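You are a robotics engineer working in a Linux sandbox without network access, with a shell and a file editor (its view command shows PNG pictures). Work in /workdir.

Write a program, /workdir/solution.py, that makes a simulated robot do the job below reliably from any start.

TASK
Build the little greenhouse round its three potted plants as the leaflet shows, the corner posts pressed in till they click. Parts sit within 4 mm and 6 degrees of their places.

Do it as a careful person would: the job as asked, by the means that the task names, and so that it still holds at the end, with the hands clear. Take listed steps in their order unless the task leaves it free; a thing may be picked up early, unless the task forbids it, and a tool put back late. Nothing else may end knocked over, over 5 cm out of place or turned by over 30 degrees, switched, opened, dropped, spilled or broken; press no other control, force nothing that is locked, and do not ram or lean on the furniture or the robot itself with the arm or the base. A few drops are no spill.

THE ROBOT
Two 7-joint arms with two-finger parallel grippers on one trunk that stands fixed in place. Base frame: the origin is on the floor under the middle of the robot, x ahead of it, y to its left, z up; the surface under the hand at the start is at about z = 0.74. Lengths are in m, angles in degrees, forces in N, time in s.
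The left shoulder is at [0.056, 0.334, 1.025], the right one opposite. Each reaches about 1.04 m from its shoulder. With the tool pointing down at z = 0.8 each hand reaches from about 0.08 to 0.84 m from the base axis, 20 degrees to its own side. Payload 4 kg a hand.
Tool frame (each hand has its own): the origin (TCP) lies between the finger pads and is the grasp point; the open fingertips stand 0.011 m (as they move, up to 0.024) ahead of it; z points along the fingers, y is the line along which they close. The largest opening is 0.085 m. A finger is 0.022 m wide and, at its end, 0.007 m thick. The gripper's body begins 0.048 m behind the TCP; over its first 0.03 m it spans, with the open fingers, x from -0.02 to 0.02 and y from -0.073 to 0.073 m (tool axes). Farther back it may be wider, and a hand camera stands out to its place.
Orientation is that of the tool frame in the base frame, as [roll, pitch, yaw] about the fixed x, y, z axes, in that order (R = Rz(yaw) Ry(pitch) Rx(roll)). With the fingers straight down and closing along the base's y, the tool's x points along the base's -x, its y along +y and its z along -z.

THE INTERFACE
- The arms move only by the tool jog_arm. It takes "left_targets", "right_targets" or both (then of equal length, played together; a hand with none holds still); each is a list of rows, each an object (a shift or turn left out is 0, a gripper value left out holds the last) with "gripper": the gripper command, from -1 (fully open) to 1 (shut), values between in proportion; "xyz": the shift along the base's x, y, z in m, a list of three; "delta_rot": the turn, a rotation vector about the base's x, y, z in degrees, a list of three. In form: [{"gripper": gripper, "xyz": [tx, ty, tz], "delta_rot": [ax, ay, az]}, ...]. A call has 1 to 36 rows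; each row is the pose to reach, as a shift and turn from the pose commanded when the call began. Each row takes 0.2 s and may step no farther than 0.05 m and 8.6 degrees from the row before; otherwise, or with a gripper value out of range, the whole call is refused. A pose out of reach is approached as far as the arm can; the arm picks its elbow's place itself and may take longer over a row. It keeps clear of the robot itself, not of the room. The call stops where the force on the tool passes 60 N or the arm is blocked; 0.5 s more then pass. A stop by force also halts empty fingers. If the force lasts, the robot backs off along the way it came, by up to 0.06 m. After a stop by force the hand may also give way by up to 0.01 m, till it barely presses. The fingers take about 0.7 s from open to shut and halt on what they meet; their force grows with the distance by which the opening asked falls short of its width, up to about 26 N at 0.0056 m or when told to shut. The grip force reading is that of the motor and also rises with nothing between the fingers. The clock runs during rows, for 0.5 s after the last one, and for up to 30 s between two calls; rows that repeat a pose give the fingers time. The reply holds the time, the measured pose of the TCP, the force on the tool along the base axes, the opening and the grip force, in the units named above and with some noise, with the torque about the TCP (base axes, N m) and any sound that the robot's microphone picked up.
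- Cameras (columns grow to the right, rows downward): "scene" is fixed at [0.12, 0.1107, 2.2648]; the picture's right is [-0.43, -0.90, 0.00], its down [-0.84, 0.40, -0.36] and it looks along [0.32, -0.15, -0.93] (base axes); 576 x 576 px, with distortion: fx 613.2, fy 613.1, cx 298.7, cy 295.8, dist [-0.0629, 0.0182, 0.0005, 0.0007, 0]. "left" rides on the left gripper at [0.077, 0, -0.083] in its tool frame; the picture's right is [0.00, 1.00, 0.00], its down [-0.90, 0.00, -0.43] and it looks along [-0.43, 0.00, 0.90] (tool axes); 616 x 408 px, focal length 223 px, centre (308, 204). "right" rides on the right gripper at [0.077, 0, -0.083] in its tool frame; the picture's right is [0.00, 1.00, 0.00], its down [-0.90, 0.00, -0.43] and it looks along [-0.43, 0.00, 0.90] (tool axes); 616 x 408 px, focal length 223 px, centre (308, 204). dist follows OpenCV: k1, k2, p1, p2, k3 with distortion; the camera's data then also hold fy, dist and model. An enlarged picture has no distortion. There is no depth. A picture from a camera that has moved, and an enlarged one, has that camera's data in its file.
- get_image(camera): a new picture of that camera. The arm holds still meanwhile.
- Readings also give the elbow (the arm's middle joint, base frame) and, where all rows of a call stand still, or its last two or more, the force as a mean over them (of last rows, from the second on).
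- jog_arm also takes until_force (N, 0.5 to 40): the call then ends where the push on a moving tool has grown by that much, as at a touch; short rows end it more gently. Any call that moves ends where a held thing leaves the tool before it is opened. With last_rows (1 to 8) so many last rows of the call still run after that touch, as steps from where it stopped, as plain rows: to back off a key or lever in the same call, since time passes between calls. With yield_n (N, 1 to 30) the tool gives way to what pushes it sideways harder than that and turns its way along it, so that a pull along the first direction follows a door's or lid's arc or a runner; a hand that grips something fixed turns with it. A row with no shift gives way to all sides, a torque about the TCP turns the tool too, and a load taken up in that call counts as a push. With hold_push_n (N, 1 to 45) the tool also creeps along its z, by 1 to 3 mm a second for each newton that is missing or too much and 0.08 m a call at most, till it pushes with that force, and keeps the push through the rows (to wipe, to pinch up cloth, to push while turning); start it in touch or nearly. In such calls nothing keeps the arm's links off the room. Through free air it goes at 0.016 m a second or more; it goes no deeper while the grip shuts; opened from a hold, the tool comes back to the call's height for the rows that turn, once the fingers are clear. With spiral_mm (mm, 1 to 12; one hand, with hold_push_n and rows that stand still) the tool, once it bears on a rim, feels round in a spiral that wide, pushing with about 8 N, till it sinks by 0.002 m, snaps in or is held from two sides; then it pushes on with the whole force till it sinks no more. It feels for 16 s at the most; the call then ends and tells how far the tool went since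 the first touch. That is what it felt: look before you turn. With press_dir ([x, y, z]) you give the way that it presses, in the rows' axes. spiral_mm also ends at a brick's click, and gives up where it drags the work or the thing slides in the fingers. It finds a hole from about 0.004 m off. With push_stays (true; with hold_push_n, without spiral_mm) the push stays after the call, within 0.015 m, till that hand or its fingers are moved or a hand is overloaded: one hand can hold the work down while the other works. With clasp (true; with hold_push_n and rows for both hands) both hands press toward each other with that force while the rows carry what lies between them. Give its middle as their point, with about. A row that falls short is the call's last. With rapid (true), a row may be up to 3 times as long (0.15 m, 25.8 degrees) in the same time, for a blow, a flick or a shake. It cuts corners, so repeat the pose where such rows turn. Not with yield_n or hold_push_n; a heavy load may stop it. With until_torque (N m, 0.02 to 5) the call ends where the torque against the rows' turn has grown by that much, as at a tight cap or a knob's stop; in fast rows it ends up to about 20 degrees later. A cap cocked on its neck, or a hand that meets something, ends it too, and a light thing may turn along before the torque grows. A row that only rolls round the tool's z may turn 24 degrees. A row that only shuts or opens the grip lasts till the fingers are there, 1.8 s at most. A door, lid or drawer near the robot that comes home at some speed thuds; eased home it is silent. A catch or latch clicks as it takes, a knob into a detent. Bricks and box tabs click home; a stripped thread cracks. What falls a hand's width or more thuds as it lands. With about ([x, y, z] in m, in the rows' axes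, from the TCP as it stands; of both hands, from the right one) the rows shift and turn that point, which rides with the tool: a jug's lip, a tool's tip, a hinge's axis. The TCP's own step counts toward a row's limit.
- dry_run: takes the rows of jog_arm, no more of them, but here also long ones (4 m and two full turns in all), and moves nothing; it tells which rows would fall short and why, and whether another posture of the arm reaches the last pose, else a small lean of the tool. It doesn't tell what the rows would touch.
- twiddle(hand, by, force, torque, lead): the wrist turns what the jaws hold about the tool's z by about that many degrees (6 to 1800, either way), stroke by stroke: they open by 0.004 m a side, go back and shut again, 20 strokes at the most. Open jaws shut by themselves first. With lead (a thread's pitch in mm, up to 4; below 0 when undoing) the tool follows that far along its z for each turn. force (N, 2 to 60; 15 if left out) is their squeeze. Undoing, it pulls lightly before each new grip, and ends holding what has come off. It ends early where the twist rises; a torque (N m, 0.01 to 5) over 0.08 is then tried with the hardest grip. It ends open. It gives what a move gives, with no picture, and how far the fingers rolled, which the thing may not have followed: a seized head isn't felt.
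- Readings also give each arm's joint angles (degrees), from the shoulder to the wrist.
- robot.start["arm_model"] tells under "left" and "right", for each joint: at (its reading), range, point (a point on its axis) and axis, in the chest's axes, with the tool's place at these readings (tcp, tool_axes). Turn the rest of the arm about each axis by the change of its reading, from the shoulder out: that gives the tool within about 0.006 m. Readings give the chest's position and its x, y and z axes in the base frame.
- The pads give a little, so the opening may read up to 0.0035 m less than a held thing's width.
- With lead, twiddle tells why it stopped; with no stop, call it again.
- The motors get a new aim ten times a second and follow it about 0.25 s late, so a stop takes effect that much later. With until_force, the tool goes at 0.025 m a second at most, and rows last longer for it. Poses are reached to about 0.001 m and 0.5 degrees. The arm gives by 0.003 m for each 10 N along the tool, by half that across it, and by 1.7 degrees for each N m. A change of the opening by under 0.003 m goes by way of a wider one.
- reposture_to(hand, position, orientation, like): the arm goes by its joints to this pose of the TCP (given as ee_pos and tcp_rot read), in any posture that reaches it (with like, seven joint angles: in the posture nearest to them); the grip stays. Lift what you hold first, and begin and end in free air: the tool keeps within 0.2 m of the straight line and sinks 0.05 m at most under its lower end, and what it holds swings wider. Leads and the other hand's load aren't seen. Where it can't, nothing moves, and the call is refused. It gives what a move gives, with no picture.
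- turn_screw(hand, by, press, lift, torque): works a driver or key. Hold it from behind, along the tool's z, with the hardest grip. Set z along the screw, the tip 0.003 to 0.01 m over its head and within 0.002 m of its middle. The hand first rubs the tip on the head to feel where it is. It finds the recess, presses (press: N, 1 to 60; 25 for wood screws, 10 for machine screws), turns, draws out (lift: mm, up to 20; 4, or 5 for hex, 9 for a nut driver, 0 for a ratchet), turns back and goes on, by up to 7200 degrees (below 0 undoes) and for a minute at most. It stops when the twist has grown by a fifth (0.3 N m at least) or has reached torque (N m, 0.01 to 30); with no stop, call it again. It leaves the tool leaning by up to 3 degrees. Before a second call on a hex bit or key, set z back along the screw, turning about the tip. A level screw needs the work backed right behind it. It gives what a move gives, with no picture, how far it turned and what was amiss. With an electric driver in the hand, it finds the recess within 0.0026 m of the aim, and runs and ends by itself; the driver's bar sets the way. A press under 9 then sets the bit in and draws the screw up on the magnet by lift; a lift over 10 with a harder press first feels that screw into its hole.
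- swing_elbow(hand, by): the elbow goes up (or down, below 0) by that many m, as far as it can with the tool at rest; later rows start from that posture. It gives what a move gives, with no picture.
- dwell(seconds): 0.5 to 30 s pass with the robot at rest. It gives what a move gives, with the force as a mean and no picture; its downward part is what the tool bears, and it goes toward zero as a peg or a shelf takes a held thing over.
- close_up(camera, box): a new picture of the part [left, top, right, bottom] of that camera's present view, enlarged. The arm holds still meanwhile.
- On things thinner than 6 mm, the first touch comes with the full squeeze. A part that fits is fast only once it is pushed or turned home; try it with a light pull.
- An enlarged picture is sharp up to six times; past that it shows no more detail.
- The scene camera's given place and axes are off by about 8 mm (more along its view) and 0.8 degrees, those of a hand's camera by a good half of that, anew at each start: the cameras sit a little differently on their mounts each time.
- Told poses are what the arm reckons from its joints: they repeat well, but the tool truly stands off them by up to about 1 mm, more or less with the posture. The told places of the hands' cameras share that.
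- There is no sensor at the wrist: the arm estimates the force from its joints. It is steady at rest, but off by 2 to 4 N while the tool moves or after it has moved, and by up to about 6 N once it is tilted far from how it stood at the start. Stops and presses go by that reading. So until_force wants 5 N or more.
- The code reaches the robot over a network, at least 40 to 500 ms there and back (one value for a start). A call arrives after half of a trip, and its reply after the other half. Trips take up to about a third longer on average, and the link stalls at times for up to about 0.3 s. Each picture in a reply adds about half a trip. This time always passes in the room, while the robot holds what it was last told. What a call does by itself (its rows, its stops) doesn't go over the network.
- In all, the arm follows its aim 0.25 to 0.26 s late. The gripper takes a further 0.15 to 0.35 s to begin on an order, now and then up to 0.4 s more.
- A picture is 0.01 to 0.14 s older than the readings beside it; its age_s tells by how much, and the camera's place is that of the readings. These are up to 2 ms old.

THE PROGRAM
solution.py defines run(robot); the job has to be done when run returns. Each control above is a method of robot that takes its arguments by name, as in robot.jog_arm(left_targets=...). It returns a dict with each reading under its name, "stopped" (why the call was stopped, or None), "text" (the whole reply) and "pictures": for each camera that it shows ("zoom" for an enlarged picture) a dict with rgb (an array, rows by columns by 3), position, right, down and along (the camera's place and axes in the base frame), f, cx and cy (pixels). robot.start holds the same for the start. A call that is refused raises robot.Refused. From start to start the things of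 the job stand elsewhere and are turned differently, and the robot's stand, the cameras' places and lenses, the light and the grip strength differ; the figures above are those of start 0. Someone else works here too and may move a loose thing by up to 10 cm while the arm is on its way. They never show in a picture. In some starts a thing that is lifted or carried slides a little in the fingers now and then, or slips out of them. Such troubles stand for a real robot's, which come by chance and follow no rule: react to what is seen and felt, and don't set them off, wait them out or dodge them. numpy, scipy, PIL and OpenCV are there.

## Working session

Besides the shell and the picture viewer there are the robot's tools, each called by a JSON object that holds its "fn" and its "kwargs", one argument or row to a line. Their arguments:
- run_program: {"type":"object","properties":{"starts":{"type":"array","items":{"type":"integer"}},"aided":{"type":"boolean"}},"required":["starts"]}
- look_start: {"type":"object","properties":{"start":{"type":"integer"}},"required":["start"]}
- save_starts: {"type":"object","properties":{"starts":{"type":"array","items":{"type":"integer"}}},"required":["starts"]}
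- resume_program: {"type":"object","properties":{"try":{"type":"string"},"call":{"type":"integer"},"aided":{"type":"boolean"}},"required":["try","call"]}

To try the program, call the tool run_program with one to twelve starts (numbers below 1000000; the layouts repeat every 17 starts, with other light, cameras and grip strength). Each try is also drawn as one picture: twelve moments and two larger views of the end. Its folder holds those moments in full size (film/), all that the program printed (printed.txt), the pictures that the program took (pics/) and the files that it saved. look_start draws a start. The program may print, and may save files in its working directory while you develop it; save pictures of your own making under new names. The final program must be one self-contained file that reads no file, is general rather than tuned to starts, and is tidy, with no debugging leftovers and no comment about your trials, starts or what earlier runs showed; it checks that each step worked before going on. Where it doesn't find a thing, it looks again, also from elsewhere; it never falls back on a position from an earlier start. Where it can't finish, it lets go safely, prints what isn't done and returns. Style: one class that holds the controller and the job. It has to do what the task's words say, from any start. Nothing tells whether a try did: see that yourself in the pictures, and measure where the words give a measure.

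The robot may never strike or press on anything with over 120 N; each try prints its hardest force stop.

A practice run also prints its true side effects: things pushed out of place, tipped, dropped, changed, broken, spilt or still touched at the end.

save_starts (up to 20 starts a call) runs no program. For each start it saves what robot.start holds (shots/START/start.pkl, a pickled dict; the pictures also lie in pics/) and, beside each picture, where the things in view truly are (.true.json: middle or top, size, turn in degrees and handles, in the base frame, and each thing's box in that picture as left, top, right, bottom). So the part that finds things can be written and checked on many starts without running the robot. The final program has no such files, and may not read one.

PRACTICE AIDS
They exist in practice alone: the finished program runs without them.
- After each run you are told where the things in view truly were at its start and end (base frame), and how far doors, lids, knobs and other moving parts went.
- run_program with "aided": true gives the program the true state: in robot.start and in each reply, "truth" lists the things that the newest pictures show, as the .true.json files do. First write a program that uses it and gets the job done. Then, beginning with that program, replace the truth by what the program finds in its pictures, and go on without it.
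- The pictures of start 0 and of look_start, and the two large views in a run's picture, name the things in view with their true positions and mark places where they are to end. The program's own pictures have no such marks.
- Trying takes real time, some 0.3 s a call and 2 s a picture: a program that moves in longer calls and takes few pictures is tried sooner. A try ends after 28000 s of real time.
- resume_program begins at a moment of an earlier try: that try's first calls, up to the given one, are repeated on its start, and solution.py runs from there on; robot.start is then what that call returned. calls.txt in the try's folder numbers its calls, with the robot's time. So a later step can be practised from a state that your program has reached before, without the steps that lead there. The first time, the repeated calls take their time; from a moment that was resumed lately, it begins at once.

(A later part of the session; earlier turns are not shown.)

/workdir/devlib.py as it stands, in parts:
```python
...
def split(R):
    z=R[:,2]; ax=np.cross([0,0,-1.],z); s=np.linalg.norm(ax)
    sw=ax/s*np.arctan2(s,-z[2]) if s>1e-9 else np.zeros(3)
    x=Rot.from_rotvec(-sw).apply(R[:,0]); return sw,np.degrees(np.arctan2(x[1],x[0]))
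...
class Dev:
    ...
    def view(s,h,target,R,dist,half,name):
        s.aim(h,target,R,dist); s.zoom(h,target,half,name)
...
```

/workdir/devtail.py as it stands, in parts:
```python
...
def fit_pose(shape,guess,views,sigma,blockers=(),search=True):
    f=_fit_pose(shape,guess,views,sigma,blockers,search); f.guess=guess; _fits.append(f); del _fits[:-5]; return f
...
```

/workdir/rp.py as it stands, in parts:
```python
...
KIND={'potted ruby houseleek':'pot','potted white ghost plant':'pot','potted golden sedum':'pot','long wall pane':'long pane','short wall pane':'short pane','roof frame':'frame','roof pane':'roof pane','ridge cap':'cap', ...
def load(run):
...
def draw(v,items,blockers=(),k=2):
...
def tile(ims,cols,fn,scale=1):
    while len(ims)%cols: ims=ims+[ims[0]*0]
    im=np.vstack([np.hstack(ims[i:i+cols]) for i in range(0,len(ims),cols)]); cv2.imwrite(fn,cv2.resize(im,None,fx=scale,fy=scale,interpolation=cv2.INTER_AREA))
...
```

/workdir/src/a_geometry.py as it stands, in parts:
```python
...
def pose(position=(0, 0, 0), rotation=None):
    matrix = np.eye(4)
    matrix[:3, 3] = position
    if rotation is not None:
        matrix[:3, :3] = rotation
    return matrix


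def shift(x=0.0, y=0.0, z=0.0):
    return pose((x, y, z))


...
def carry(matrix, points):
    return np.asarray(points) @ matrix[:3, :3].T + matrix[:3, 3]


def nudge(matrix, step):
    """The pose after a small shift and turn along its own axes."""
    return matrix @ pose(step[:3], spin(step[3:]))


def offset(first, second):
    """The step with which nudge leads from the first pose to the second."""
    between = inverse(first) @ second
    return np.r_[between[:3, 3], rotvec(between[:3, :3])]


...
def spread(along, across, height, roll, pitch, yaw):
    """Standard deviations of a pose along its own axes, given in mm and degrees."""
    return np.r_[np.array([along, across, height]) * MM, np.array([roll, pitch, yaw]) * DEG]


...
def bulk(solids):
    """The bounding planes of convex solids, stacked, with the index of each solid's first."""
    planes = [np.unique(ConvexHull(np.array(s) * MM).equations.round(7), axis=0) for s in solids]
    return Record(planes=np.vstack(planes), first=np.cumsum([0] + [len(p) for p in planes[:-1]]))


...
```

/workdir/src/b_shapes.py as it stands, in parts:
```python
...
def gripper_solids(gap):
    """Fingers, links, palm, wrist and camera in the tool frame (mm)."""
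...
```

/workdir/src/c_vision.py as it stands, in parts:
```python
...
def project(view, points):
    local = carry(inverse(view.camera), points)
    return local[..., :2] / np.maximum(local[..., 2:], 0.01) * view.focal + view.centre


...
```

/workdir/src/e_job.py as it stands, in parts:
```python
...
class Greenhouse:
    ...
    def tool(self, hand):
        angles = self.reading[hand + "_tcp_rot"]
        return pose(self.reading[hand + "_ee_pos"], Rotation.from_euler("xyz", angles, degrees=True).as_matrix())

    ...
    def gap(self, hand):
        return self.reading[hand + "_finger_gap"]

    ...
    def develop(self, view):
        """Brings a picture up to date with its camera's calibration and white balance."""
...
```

View /workdir/v/a.png

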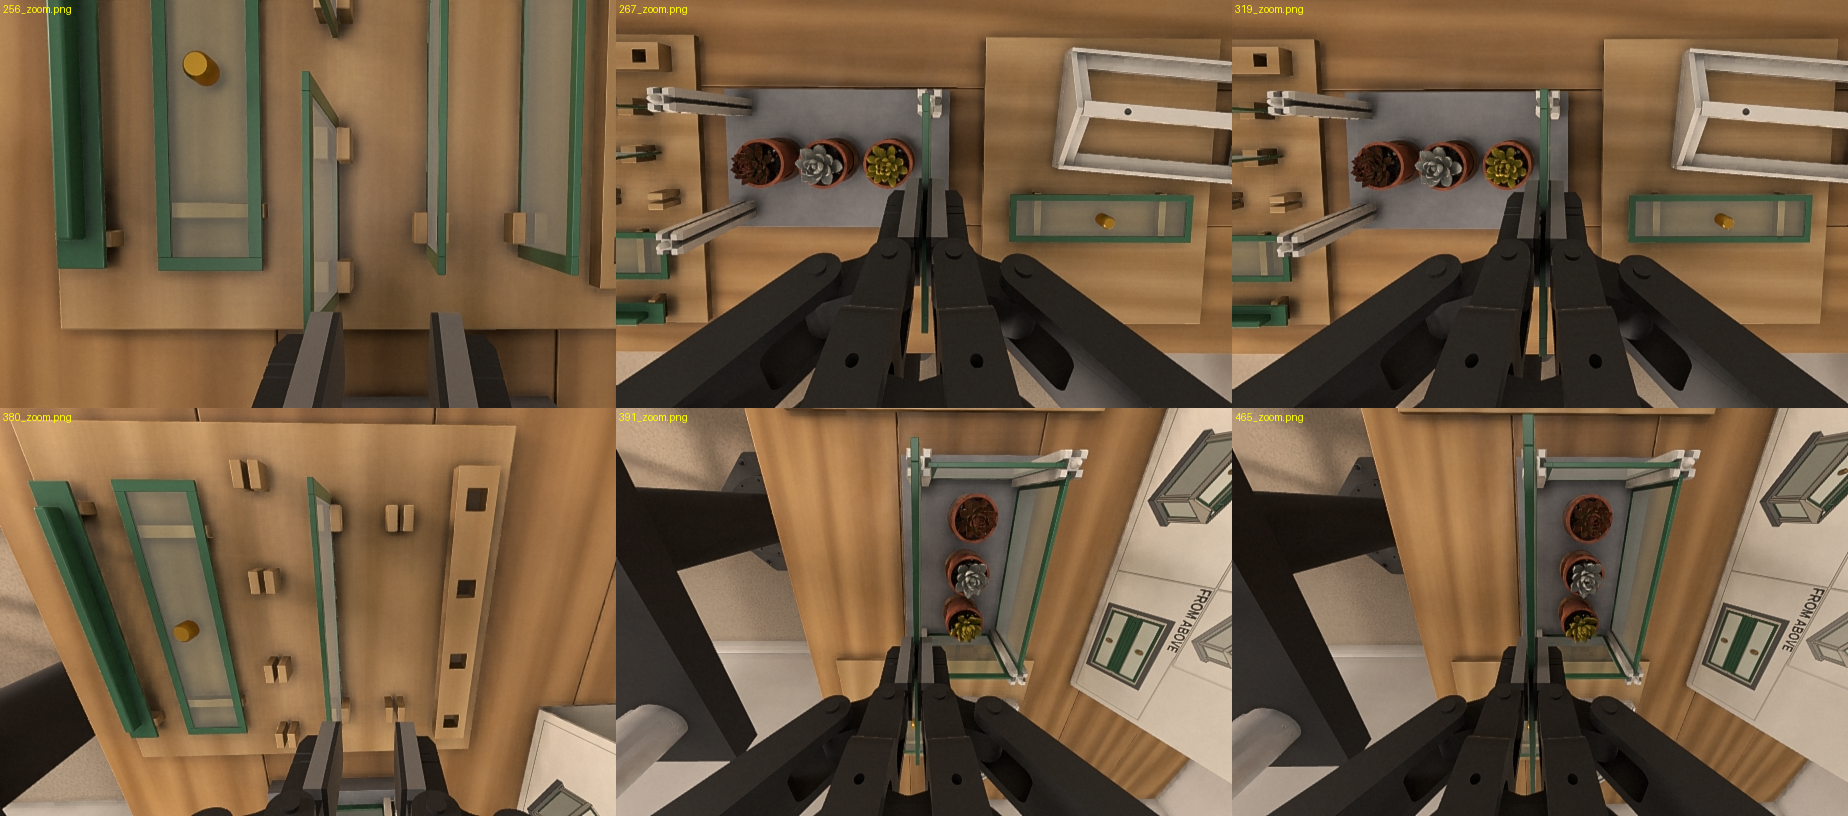

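```bash
cd /workdir && cat > cs.py <<'E'
# replay of recorded measure cases
import os; os.environ['OMP_NUM_THREADS']=os.environ['OPENBLAS_NUM_THREADS']='1'
from rp import *
cv2.setNumThreads(1)
def load2(run):
    d=f'/workdir/runs/{run}'; start,log=pickle.load(open(d+'/log.pkl','rb'))[:2]
    g=Greenhouse(Record(start=start)); files=sorted(glob.glob(d+'/pics/*_zoom.png'),key=lambda f:int(f.split('/')[-1].split('_')[0])); V={}
    for i,(n,k,r) in enumerate(log):
        if not isinstance(r,dict): continue
        if n=='close_up':
            f=files.pop(0); h=k['camera']; P=r['pictures']['zoom']; tool=g.tool(h)
            V[i+1]=Record(hand=h,tool=tool,gap=g.gap(h),focal=P['f'],centre=np.array([P['cx'],P['cy']]),call=i+1,file=f,truth=r.get('truth'))
        elif 'left_ee_pos' in r: g.reading=r
    return g,V,pickle.load(open(d+'/cases.pkl','rb')),log
def setup(g,V,c):
    for h,(m,gain) in c['mounts'].items(): g.hands[h].mount,g.hands[h].gain=m,gain
    g.parts=[Record(kind=k,pose=T,placed=p,plant=None) for k,T,p in c['others']]; g.base=g.parts[0]; g.table=g.base.pose[2,3]-.022
    part=Record(kind=c['kind'],pose=c['guess'],placed=False,plant=None); g.parts.append(part); views=[]
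    for n in c['calls']:
        v=Record(**vars(V[n])); v.rgb=cv2.imread(v.file)[:,:,::-1].copy(); v.gripper=(bulk(gripper_solids(v.gap)[:7]),v.tool); views.append(g.develop(v))
    return part,views
def mid(g,kind): c=g.shapes[kind].corners; return (c.min(0)+c.max(0))/2
def truth(g,kind,T,view):
    L=view.truth or []
    if isinstance(L,dict): L=[t for x in L.values() for t in x]
    m=carry(T,mid(g,kind))
    return min([t for t in L if KIND.get(t['name'])==kind],key=lambda t:np.linalg.norm(m-t['centre']),default=None)
def err(g,kind,T,view):
    t=truth(g,kind,T,view)
    return (carry(T,mid(g,kind))-t['centre'])*1000 if t else np.full(3,np.nan)
def crop(im,v,pts,k,w=300,h=400):
    px=project(v,pts); m=np.clip((px.min(0)+px.max(0))/2*k,(w/2,h/2),(616*k-w/2,408*k-h/2)).astype(int)
    return im[m[1]-h//2:m[1]+h//2,m[0]-w//2:m[0]+w//2]
E
cat > t10.py <<'E'
from cs import *
ims=[]
for a in sys.argv[1:]:
    run,n=a.split(':'); g,V,C,log=load2(run); c=[c for c in C if c['calls'][-1]==int(n)][0]; part,views=setup(g,V,c); v=views[-1]
    e=err(g,part.kind,part.pose,v); T=shift(0,0,-e[2]/1000)@part.pose; print(a,e,round(v.focal))
    k=4; sh=g.shapes[part.kind]
    ims.append(crop(draw(v,[(sh,T)],k=k),v,carry(T,sh.corners),k,400,800))
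tile(ims,len(ims),'v/a.png')
E
python3 t10.py 009_start4:160 009_start4:137 009_start3:207 009_start5:138; grep -A14 'near left post' runs/009_start5/dev.txt | cut -c1-170 | sed 's/  */ /g'
```

```text
009_start4:160 [ 0.121 -0.108  0.369] 415
009_start4:137 [0.315 0.185 0.28 ] 469
009_start3:207 [ 1.26  -0.004  1.854] 455
009_start5:138 [ 0.291 -0.119  2.435] 456
#194 t=303 near left post: left cost 0.2 lean 0 yaw 0>-0 from [682.7 471.4 764.5] 
 take #197 n1 q 0.81 step [ 0.8 -1.1 1.5 -0.1 -0.1 0.1] err [0.6 0.1 1.1] yaw 0.1 tilt 0.3/0 track [-0.7 -2.4 -0. 0.2 -0.4 -0.1]
 take #201 n1 q 0.73 step [ 0.2 -0.2 -0.2 0. 0.4 -0.6] err [ 1.2 -0.1 0.9] yaw -0.5 tilt 0.7/0 track [ 0.1 -2.2 0.1 0.3 -0.4 -0. ]
 take #201 n2 q 0.70 step [ 0. -0. 0.8 -0.1 -0.4 0.5] err [ 0.9 -0.1 1.7] yaw 0.0 tilt 0.3/0 track [ 0.1 -2.2 0.1 0.3 -0.4 -0. ]
 aim #207 n1 q 0.74 step [ 0.6 -0.2 -0.8 0.2 0.1 -0.1] err [ 1.6 -0.4 0.7] yaw -0.0 tilt 0.7/0 track [-0.3 -2.4 0.5 0.4 -0.2 -0. ]
 site q 0.92 [-0.1 0.2 -0.1 0. 0. 0. ] gap 18.0
 #209 t=325.3 jog_arm ["stopped in row 7 (left hand): the force on the tool changed by as much as was asked; the commanded pose now lies on the row's line, as far along 
 rest [-0.5 2. 14.7] F [-0.1, 0.3, 0.2] 
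 aim #212 n1 q 0.53 step [ 0.1 0. 0.8 -0.1 -1. -0. ] err [ 0. -0.1 1.6] yaw -0.0 tilt 1.1/1 track [ 0.1 -0.6 0.1 -0.1 0.1 0. ]
 site q 0.93 [-0.1 -0.2 0.1 -0. 0. -0. ] gap 18.0
 #214 t=331.2 jog_arm ['heard: snap', "stopped in row 12 (left hand): the force on the tool changed by as much as was asked; the commanded pose now lies on the row's lin
 rest [ 0.3 -0.5 1.6] F [-0.3, 1.5, 1.4] heard: snap
 inspect #219 n1 q 0.83 step [-0.2 -0.1 0.9 0.2 0.2 0.1] err [ 0.3 -0.1 0.9] yaw 0.1 tilt 0.3/0 track [-0.5 -1. 0.1 -0. -0.1 -0. ]
#219 t=336 right wall pane: left cost 0.5 lean 0 yaw -90>-0 from [528.7 451. 748.7] 
 take #222 n1 q 0.75 step [ 0.8 1.9 -1.1 0.8 0.1 -0.2] err [ 0.5 0.2 -0.9] yaw -0.1 tilt 1.5/1 track [-1.3 0.2 -0.1 0. -0.1 -0.2]
```

View /workdir/v/a.png

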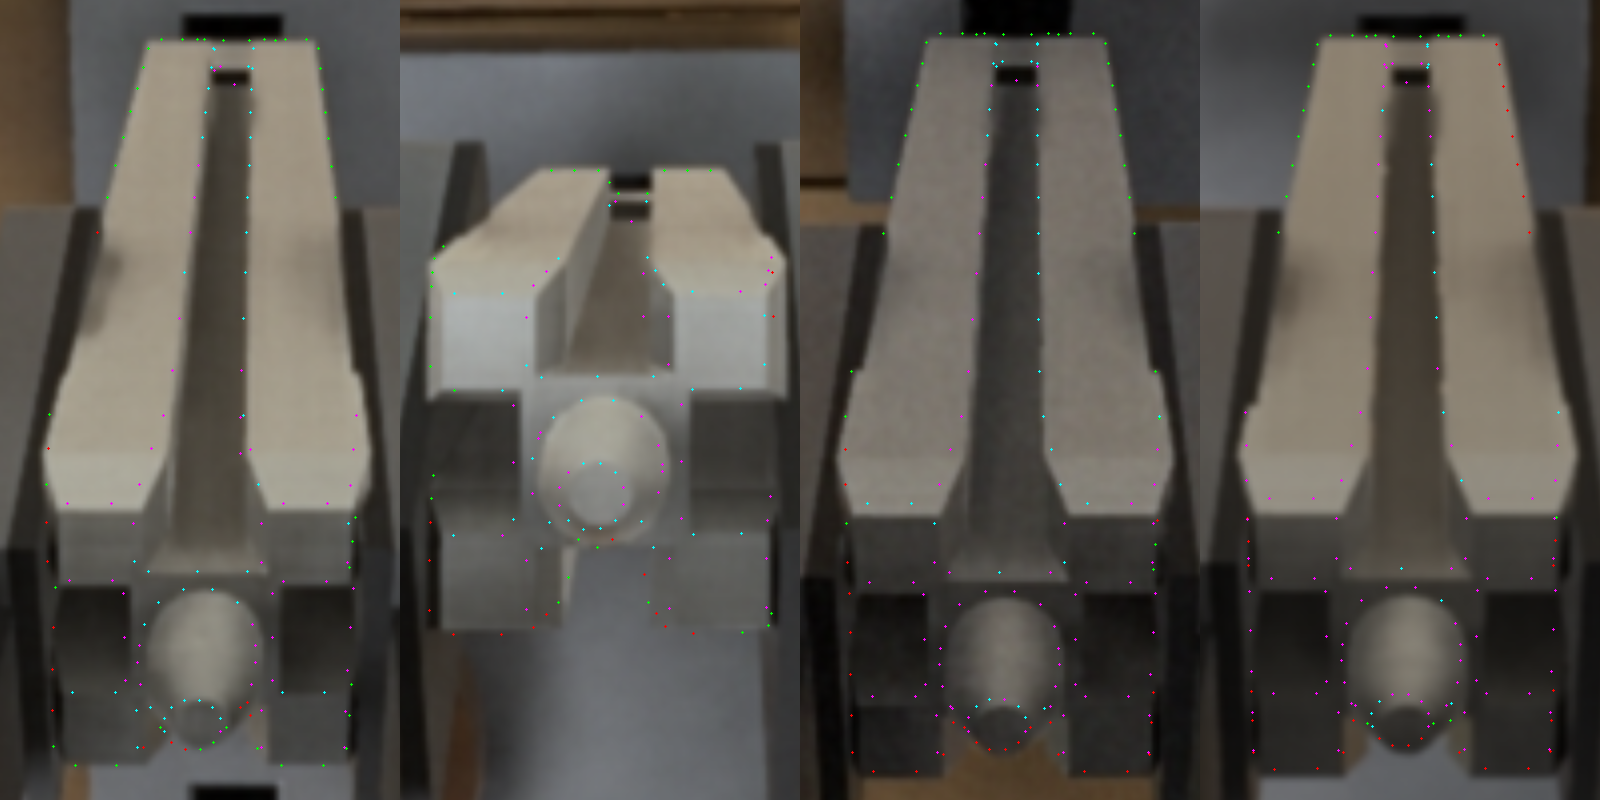

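```bash
cd /workdir && cat > t11.py <<'E'
from cs import *
for run in sys.argv[1:]:
    g,V,C,log=load2(run); c=C[0]; setup(g,V,c); shape=g.shapes['base']; names=list(g.hands); S=[]
    for n in sorted(V)[:20]:
        v=V[n]; v.rgb=cv2.imread(v.file)[:,:,::-1].copy(); v.gripper=(bulk(gripper_solids(v.gap)[:7]),v.tool); g.develop(v)
        f=fit_pose(shape,g.base.pose,[v],spread(3,3,5,.6,.6,1))
        m=f.matches[0]; good=(m.weight>.1)&(np.abs(m.offset)<1.2)
        if f.quality>.7 and good.sum()>100: S.append((v,m.points[good],m.pixels[good]+m.normals[good]*m.offset[good,None],m.normals[good],n>sorted(V)[11]))
    for use_all in (0,1):
      for fs in (1e-6,.03):
        sigma=np.r_[np.tile(spread(8,8,12,1,1,1),2),spread(20,20,10,.05,.05,5),fs,fs]
        def misses(x):
            st=x[:18].reshape(3,6); out=[x/sigma]
            for v,pts,px,nn,cal in S:
                if not(cal or use_all): continue
                i=names.index(v.hand); t=Record(camera=v.tool@nudge(g.hands[v.hand].mount,st[i]),focal=v.focal*(1+x[18+i]),centre=v.centre)
                out.append(((project(t,carry(nudge(g.base.pose,st[2]),pts))-px)*nn).sum(1)*5/np.sqrt(len(pts)))
            return np.concatenate(out)
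        r=least_squares(misses,np.zeros(20),x_scale=sigma); x=r.x
        print(run,use_all,len(S),'cost',round(r.cost,1),'L',(x[:3]*1e3).round(1),'R',(x[6:9]*1e3).round(1),'base',(x[12:15]*1e3).round(1),round(g.base.pose[2,3]*1e3,1),'f%',(x[18:]*100).round(2))
E
python3 t11.py 009_start3 009_start4 009_start5
```

```text
009_start3 0 12 cost 17.7 L [-0.1 -0.   0.1] R [-0.  -0.1  0. ] base [ 0. -0.  0.] 761.6 f% [ 0. -0.]
009_start3 0 12 cost 17.5 L [-0.   0.  -1.3] R [ 0.  -0.2  1.6] base [-0. -0.  0.] 761.6 f% [ 0.58 -0.64]
009_start3 1 12 cost 23.2 L [0.1 0.1 0. ] R [-0.  -0.5  0.1] base [ 0.  -0.  -0.1] 761.6 f% [-0.  0.]
009_start3 1 12 cost 22.8 L [ 0.2 -0.2  1.2] R [-0.  -0.5  0. ] base [ 0. -0.  0.] 761.6 f% [-0.47  0.01]
009_start4 0 12 cost 13.8 L [ 0.  -0.1 -0. ] R [-0.1 -0.1 -0.1] base [-0.  -0.   0.1] 761.2 f% [-0.  0.]
009_start4 0 12 cost 13.7 L [-0.  -0.2  0.9] R [-0.1 -0.1 -0.4] base [-0.  -0.   0.1] 761.2 f% [-0.45  0.15]
009_start4 1 12 cost 19.7 L [ 0.5 -0.3  0. ] R [ 0.2  0.2 -0. ] base [-0.  -0.   0.1] 761.2 f% [0. 0.]
009_start4 1 12 cost 19.6 L [ 0.4 -0.2 -0.4] R [ 0.3  0.2 -0.3] base [-0. -0.  0.] 761.2 f% [0.22 0.11]
009_start5 0 14 cost 31.5 L [-0.3  0.2  0. ] R [ 0.  -0.2  0. ] base [ 0. -0.  0.] 761.9 f% [ 0. -0.]
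009_start5 0 14 cost 31.5 L [-0.3  0.2 -0.3] R [ 0.  -0.2  0.6] base [ 0. -0.  0.] 761.9 f% [ 0.13 -0.23]
009_start5 1 14 cost 39.4 L [-0.9  0.7 -0.1] R [0.1 0.2 0.1] base [ 0. -0. -0.] 761.9 f% [-0. -0.]
009_start5 1 14 cost 38.4 L [-0.6  0.5  1.1] R [-0.2  0.2  0.9] base [ 0.  -0.   0.1] 761.9 f% [-0.48 -0.38]
```

```bash
cd /workdir && ls && wc -l src/*.py devtail.py && cat build.sh && cat src/a_geometry.py src/b_shapes.py
```

```text
bak
build.sh
cal0.py
cal4_cam.pkl
cal4_tcp.pkl
chk.py
cs.py
devlib.py
devtail.py
geo1.py
geo2.py
kin.py
lay.py
mont.py
pic.py
pics
rep.py
rp.py
runs
shots
solution.py
src
start0
t1.py
t10.py
t11.py
t2.py
t3.py
t4.py
t5.py
t6.py
t7.py
t8.py
t9.py
t_body.py
v
vt.py
  211 src/a_geometry.py
  121 src/b_shapes.py
  250 src/c_vision.py
   96 src/d_arms.py
  589 src/e_job.py
   58 devtail.py
 1325 total
#!/bin/bash
cd /workdir; if [ "$1" = final ]; then cat src/*.py > solution.py; else cat src/*.py ${1:-devtail.py} > solution.py; fi
python3 -c "import ast;ast.parse(open('solution.py').read())"
"""Builds the little greenhouse: pots, posts, wall panes, roof frame, roof panes, ridge cap.

Every part has a small 3-D model. The hand cameras are calibrated on the slate base; parts are
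found by colour and then measured by fitting the model's edges to enlarged pictures.
"""
from contextlib import suppress
from functools import lru_cache
from itertools import permutations, product
from types import SimpleNamespace as Record

import cv2
import numpy as np
from scipy.linalg import block_diag
from scipy.ndimage import maximum_filter1d
from scipy.optimize import least_squares
from scipy.spatial import ConvexHull
from scipy.spatial.transform import Rotation

MM = 0.001
DEG = np.pi / 180
UP = np.array([0.0, 0.0, 1.0])


# ---------------------------------------------------------------- rigid poses (4 x 4)

def pose(position=(0, 0, 0), rotation=None):
    matrix = np.eye(4)
    matrix[:3, 3] = position
    if rotation is not None:
        matrix[:3, :3] = rotation
    return matrix


def shift(x=0.0, y=0.0, z=0.0):
    return pose((x, y, z))


def spin(vector):
    """Rotation matrix of a rotation vector in radians."""
    return cv2.Rodrigues(np.array(vector, float))[0]


def rotvec(rotation):
    return Rotation.from_matrix(rotation).as_rotvec()


def turn(axis, degrees):
    return pose(rotation=spin(np.eye(3)["xyz".index(axis)] * degrees * DEG))


def inverse(matrix):
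    return pose(-matrix[:3, :3].T @ matrix[:3, 3], matrix[:3, :3].T)


def carry(matrix, points):
    return np.asarray(points) @ matrix[:3, :3].T + matrix[:3, 3]


def nudge(matrix, step):
    """The pose after a small shift and turn along its own axes."""
    return matrix @ pose(step[:3], spin(step[3:]))


def offset(first, second):
    """The step with which nudge leads from the first pose to the second."""
    between = inverse(first) @ second
    return np.r_[between[:3, 3], rotvec(between[:3, :3])]


def unit(vectors):
    return vectors / np.maximum(np.linalg.norm(vectors, axis=-1, keepdims=True), 1e-12)


def heading(matrix):
    return np.degrees(np.arctan2(matrix[1, 0], matrix[0, 0]))


def tilt(matrix):
    return np.degrees(np.arccos(np.clip(matrix[2, 2], -1, 1)))


def spread(along, across, height, roll, pitch, yaw):
    """Standard deviations of a pose along its own axes, given in mm and degrees."""
    return np.r_[np.array([along, across, height]) * MM, np.array([roll, pitch, yaw]) * DEG]


def own_axes(matrix, sigma):
    """Standard deviations along the outer axes, as those along the pose's own axes."""
    return np.sqrt(sigma.reshape(2, 3) ** 2 @ matrix[:3, :3] ** 2).ravel()


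def close(first, second, metres, degrees):
    step = offset(first, second)
    return np.linalg.norm(step[:3]) < metres and np.linalg.norm(step[3:]) < degrees * DEG


# ---------------------------------------------------------------- shapes made of convex solids (mm)

def block(xs, ys, zs):
    return list(product(xs, ys, zs))


def circle(radius, z, x=0.0, y=0.0, count=24):
    angles = np.arange(count) * 2 * np.pi / count
    return [(x + radius * np.cos(a), y + radius * np.sin(a), z) for a in angles]


def lathe(profile, x=0.0, y=0.0, count=24):
    return [point for radius, z in profile for point in circle(radius, z, x, y, count)]


def square(half, z, x=0.0, y=0.0):
    return [(x + half * i, y + half * j, z) for i, j in ((-1, -1), (1, -1), (1, 1), (-1, 1))]


def mirrored(points, flips=((1, 1), (-1, 1), (1, -1), (-1, -1))):
    return [np.array(points, float) * (i, j, 1) for i, j in flips]


def bulk(solids):
    """The bounding planes of convex solids, stacked, with the index of each solid's first."""
    planes = [np.unique(ConvexHull(np.array(s) * MM).equations.round(7), axis=0) for s in solids]
    return Record(planes=np.vstack(planes), first=np.cumsum([0] + [len(p) for p in planes[:-1]]))


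def distance(body, points):
    """How far points lie outside the solids (below 0: inside)."""
    heights = points @ body.planes[:, :3].T + body.planes[:, 3]
    return np.maximum.reduceat(heights, body.first, axis=1).min(axis=1)


def clearance(body, extent, points):
    """The least distance of points from the solids, which span the points extent; 0.01 m at the most."""
    near = ((points > extent.min(axis=0) - 0.01) & (points < extent.max(axis=0) + 0.01)).all(axis=1)
    return distance(body, points[near]).min() if near.any() else 0.01


def hides(body, points, eye):
    """Which points the solids hide from the eye."""
    start = points @ body.planes[:, :3].T + body.planes[:, 3]
    rate = (eye - points) @ body.planes[:, :3].T
    rate[np.abs(rate) < 1e-12] = 1e-12
    crossing = -start / rate
    enter = np.maximum.reduceat(np.where(rate < 0, crossing, 0), body.first, axis=1)
    leave = np.minimum.reduceat(np.where(rate > 0, crossing, 1), body.first, axis=1)
    return (np.maximum(enter, 0) < np.minimum(leave, 1)).any(axis=1)


def make_shape(colour, solids, holes=(), cover=(), lowest=-np.inf):
    """A part's model: its solids, and points along their edges with the two faces that meet there.

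    holes are outlines (anticlockwise, facing up); cover is solids that only hide things; edges
    under the height lowest are left out.
    """
    edges = []
    for corners in solids:
        hull = ConvexHull(np.array(corners) * MM)
        for i, neighbours in enumerate(hull.neighbors):
            for j in neighbours[neighbours > i]:
                normals = hull.equations[[i, j], :3]
                if normals[0] @ normals[1] < 0.9999:
                    ends = hull.points[np.intersect1d(hull.simplices[i], hull.simplices[j])]
                    edges.append((*ends, *normals, False))
    for outline in holes:
        outline = np.array(outline) * MM
        for a, b in zip(outline, np.roll(outline, -1, axis=0)):
            edges.append((a, b, UP, unit(np.cross(UP, b - a)), True))
    rows = []
    for a, b, one, other, is_hole in edges:
        count = max(1, int(1.2 * np.sqrt(np.linalg.norm(b - a) / MM)))
        rows += [np.r_[a + (b - a) * (k + 0.5) / count, unit(b - a), one, other, is_hole] for k in range(count)]
    rows = np.array([row for row in rows if row[2] > lowest * MM])
    body = bulk(solids)
    # Where solids join flush, or one lies inside another, there is no edge to see.
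    side = np.cross(rows[:, 3:6], rows[:, 6:9])
    angles = (np.arange(24) + 0.37) * np.pi / 12
    filled = sum(distance(body, rows[:, :3] + 0.2 * MM * (np.cos(a) * rows[:, 6:9] + np.sin(a) * side)) < 0
                 for a in angles)
    rounded = np.sum(rows[:, 6:9] * rows[:, 9:12], axis=1) > 0.85
    keep = (rows[:, 12] > 0) | np.where(rounded, filled <= 12, (filled != 12) & (filled < 22))
    rows, rounded = rows[keep], rounded[keep]
    return Record(points=rows[:, :3], tangents=rows[:, 3:6], one=rows[:, 6:9], other=rows[:, 9:12],
                  hole=rows[:, 12] > 0, rounded=rounded, colour=np.full(len(rows), colour), solid=body,
                  solids=[np.array(corners) * MM for corners in solids],
                  body=bulk([*solids, *cover]), corners=np.vstack([*solids, *cover]) * MM)


def merge(members):
    """One rigid model from (shape, pose) pairs."""
    def gather(key, move=lambda place, values: values):
        return np.concatenate([move(place, getattr(shape, key)) for shape, place in members])

    def rotate(place, vectors):
        return vectors @ place[:3, :3].T

    counts = np.cumsum([0] + [len(shape.body.planes) for shape, _ in members])
    body = Record(planes=np.vstack([shape.body.planes @ inverse(place) for shape, place in members]),
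                  first=np.concatenate([shape.body.first + n for (shape, _), n in zip(members, counts)]))
    return Record(points=gather("points", carry), tangents=gather("tangents", rotate), one=gather("one", rotate),
                  other=gather("other", rotate), hole=gather("hole"), rounded=gather("rounded"),
                  colour=gather("colour"), solid=members[0][0].solid, solids=members[0][0].solids, body=body,
                  corners=gather("corners", carry))


def pane_border(half_length, low, high, faces, border=6.7):
    """The four bars of a pane, as (x, across the pane, through it) triples."""
    inner = half_length - border
    return [block((-half_length, -inner), (low, high), faces), block((inner, half_length), (low, high), faces),
            block((-inner, inner), (low, low + border), faces), block((-inner, inner), (high - border, high), faces)]


def make_shapes():
    """The models. x runs along a part and z up; the origin is in the middle of the face that it sits on."""
    here, ends, sides = pose(), ((1, 1), (-1, 1)), ((1, 1), (1, -1))
    slab = [block((-120, 120), (-75, 75), (-22, 0))]
    sockets = [square(6.3, 0, x, y) for x in (-100, 100) for y in (-55, 55)]
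    rings = [circle(radius, 10, x)[::way] for x in (-60, 0, 60) for radius, way in ((20.1, 1), (23.9, -1))]
    rib = block((2.1, 9), (2.1, 9), (0, 85)) + block((3.4, 8), (3.4, 8), (95,))
    gable = [(x, y, z) for x in (103, 109) for y, z in ((-60, 0), (60, 0), (-60, 15.5), (60, 15.5), (0, 43))]
    ledge = [(x, y, z) for x in (91, 103) for y, z in ((-60, 0), (60, 0), (-60, 10.2), (60, 10.2), (0, 37))]
    shapes = {
        "base": merge([(make_shape("slate", slab, sockets), here),
                       (make_shape("any", [block((-1, 1), (-1, 1), (-9, -8))], rings,
                                   [lathe([(20, 0), (20, 3)], x, count=8) for x in (-60, 0, 60)]), here)]),
        "pot": make_shape("clay", [lathe([(17.5, 0.4), (21.3, 32.7)], count=36), lathe([(23, 32.7), (23, 42.5)], count=36)],
                          [circle(20.3, 42.5, count=36)], [lathe([(17, 46), (19, 54), (8, 67)], count=12)]),
        "post": make_shape("white", mirrored(rib) + [block((-4, 4), (-4, 4), (0, 95)),
                                                     square(6, 0) + square(6, -11.5) + square(4, -14),
                                                     lathe([(3.1, 95), (3.1, 98), (1.5, 102.3)], count=12)]),
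        "frame": make_shape("white", mirrored(gable, ends) + mirrored(ledge, ends)
                            + mirrored(block((-109, 109), (46, 64), (0, 8)), sides)
                            + mirrored(block((-109, 109), (60, 64), (8, 18)), sides)
                            + [block((-103, 103), (-7, 7), (27.5, 44))],
                            [circle(3.5, 44, x, count=12) for x in (-60, 60)]),
        "roof pane": merge([(make_shape("green", pane_border(101.5, -27, 27, (0, 3))), here),
                            (make_shape("any", [lathe([(7, 3), (7, 16.7), (5.8, 17.9)], count=16)]), here)]),
        "cap": make_shape("green", [block((-100, 100), (-11.9, 11.9), (0, 2.8)), block((-84.5, 84.5), (-4, 4), (2.8, 16.6))]
                          + [lathe([(3, 0), (3, -8.5), (1.3, -12)], x, count=12) for x in (-60, 60)])}
    for kind, half in (("long pane", 94.5), ("short pane", 49.5)):
        bars = [np.array(bar)[:, [0, 2, 1]] for bar in pane_border(half, 0, 93, (-1.5, 1.5))]
        shapes[kind] = make_shape("green", bars, lowest=25)
    return shapes


# How each kind is found and handled (mm and degrees). In the order in which they are sought.
#   rests: how it may lie: its turn, the height of what it lies on, and the yaws to try
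#   turns: how many turns about its z leave it the same
#   grip:  the height at which it is gripped, its width there, the opening to take it and to leave it
#   tips:  how low the fingertips may go on it, the best first
#   yaws:  where the hand's camera may stand, seen from its x
#   entry: the height over its seat at which it can first touch
LEVEL = pose()
KINDS = {
    "base": Record(rests=[(LEVEL, 0, range(-180, 0, 5))], turns=2),
    "frame": Record(rests=[(LEVEL, 7, range(0, 180, 4))],
                    turns=2, grip=(36, 14, 34, 30), tips=(26,), yaws=(0,), entry=8),
    "post": Record(rests=[*((LEVEL, 11, [yaw]) for yaw in (0, 30, 60)), (turn("y", 90), 4, range(0, 360, 10))],
                   turns=4, grip=(72, 18, 36, 32), tips=(56, 65), yaws=(0,), entry=14),
    "pot": Record(rests=[(LEVEL, 4, [0]), (turn("y", 80.3), 4, range(0, 360, 20))],
                  turns=12, grip=(37.7, 46, 66, 60), tips=(24,), yaws=(0,), entry=10),
    "roof pane": Record(rests=[(LEVEL, 4, range(0, 180, 3)), (LEVEL, 14, range(0, 180, 3))],
                        turns=2, grip=(14, 14, 32, 28), tips=(5,), yaws=(90, 60, 120), entry=10),
    "cap": Record(rests=[(LEVEL, 5, range(0, 180, 3)), (turn("x", 49), 4, range(0, 360, 3))],
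                  turns=2, grip=(13, 8, 17, 17), tips=(5, 8), yaws=(0,), entry=12),
    "long pane": Record(rests=[(LEVEL, 9, range(0, 180, 3))],
                        turns=2, grip=(83, 3, 20, 13), tips=(68,), yaws=(0,), entry=103),
    "short pane": Record(rests=[(LEVEL, 9, range(0, 180, 5))],
                         turns=2, grip=(83, 3, 20, 13), tips=(68,), yaws=(0,), entry=103)}
LEANS = (-80, -45, -30, -15, 0, 12, 22, 30, 37, 45, 55, 70, 90)
PLANTS = {"ruby houseleek": (0.51, 0.305, 0.185), "white ghost plant": (0.335, 0.34, 0.325),
          "golden sedum": (0.475, 0.41, 0.115)}    # their shares of red, green and blue; from left to right


def leaflet():
    """The seats in the order of the leaflet: what goes there, on which part, and where on it."""
    def seat(name, kind, on, x=0, y=0, z=0, turned=LEVEL, plant=None):
        return Record(name=name, kind=kind, on=on, place=shift(x * MM, y * MM, z * MM) @ turned, plant=plant, part=None)

    rows, ends = (("far", 1), ("near", -1)), (("right", 1), ("left", -1))
    return ([seat(f"potted {plant}", "pot", "base", x, plant=plant) for plant, x in zip(PLANTS, (-60, 0, 60))]
            + [seat(f"{row} {end} post", "post", "base", 100 * i, 55 * j) for row, j in rows for end, i in ends]
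            + [seat(f"{end} wall pane", "short pane", "base", x=100 * i, turned=turn("z", 90)) for end, i in ends]
            + [seat(f"{row} wall pane", "long pane", "base", y=55 * j) for row, j in rows]
            + [seat("roof frame", "frame", "base", z=95)]
            + [seat(f"{row} roof pane", "roof pane", "frame", 0, 32.9 * j, 22.3, turn("x", -24 * j)) for row, j in rows]
            + [seat("ridge cap", "cap", "frame", z=44)])


def grasps(kind):
    """The ways to grip a kind: a cost, and the tool's pose in the part's frame."""
    spec = KINDS[kind]
    height, width = spec.grip[:2]
    for (rank, tips), yaw, lean in product(enumerate(spec.tips), spec.yaws, LEANS):
        slant = min(abs(lean), 55) * DEG
        beyond = (height - tips - 8 * np.sin(slant)) / np.cos(slant)
        yield (3 * rank + (yaw != spec.yaws[0]) + min(((lean - 8) / 20) ** 2, 5),
               upright_tool((0, 0, height * MM), yaw, lean) @ shift(z=beyond * MM - finger_reach(width * MM)))


def centred(hold, kind):
    """A part's pose in the tool frame once the fingers have drawn it to their middle."""
    return shift(y=-carry(hold, (0, 0, KINDS[kind].grip[0] * MM))[1]) @ hold


def finger_reach(gap):
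    """How far the fingertips stand ahead of the TCP at this opening."""
    return 0.0238 - 0.0128 * (max(gap - 0.01, 0) / 0.075) ** 2.2


def gripper_solids(gap):
    """Fingers, links, palm, wrist and camera in the tool frame (mm)."""
    half, tip = gap / 2 / MM, finger_reach(gap) / MM
    pad = block((-11.2, 11.2), (half, half + 7.5), (tip - 38, tip - 3)) + block((-8, 8), (half, half + 7.5), (tip,))
    back = block((-9, 9), (half + 7, half + 14), (tip - 48, tip - 8))
    link = block((-14, 14), (half + 5, half + 22), (tip - 42,)) + block((-19, 19), (5, 58 + half * 0.35), (-64, -80))
    sides = ((1, 1), (1, -1))
    return mirrored(pad, sides) + mirrored(back, sides) + mirrored(link, sides) + [
        block((-21, 21), (-40, 40), (-80, -50)), lathe([(40, -84), (46, -150), (46, -260)], count=8),
        block((52, 104), (-24, 24), (-125, -72))]


@lru_cache(maxsize=None)
def gripper_model(gap):
    """The gripper's solids, and points all over them."""
    solids, points = gripper_solids(gap), []
    for corners in solids:
        corners = np.array(corners) * MM
        pairs = ConvexHull(corners).simplices[:, [[0, 1], [1, 2], [0, 2]]].reshape(-1, 2)
        for a, b in corners[np.unique(np.sort(pairs, axis=1), axis=0)]:
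            points.append(np.linspace(a, b, 2 + int(np.linalg.norm(b - a) / 0.016)))
    return Record(body=bulk(solids), skin=np.unique(np.vstack(points).round(4), axis=0))
```

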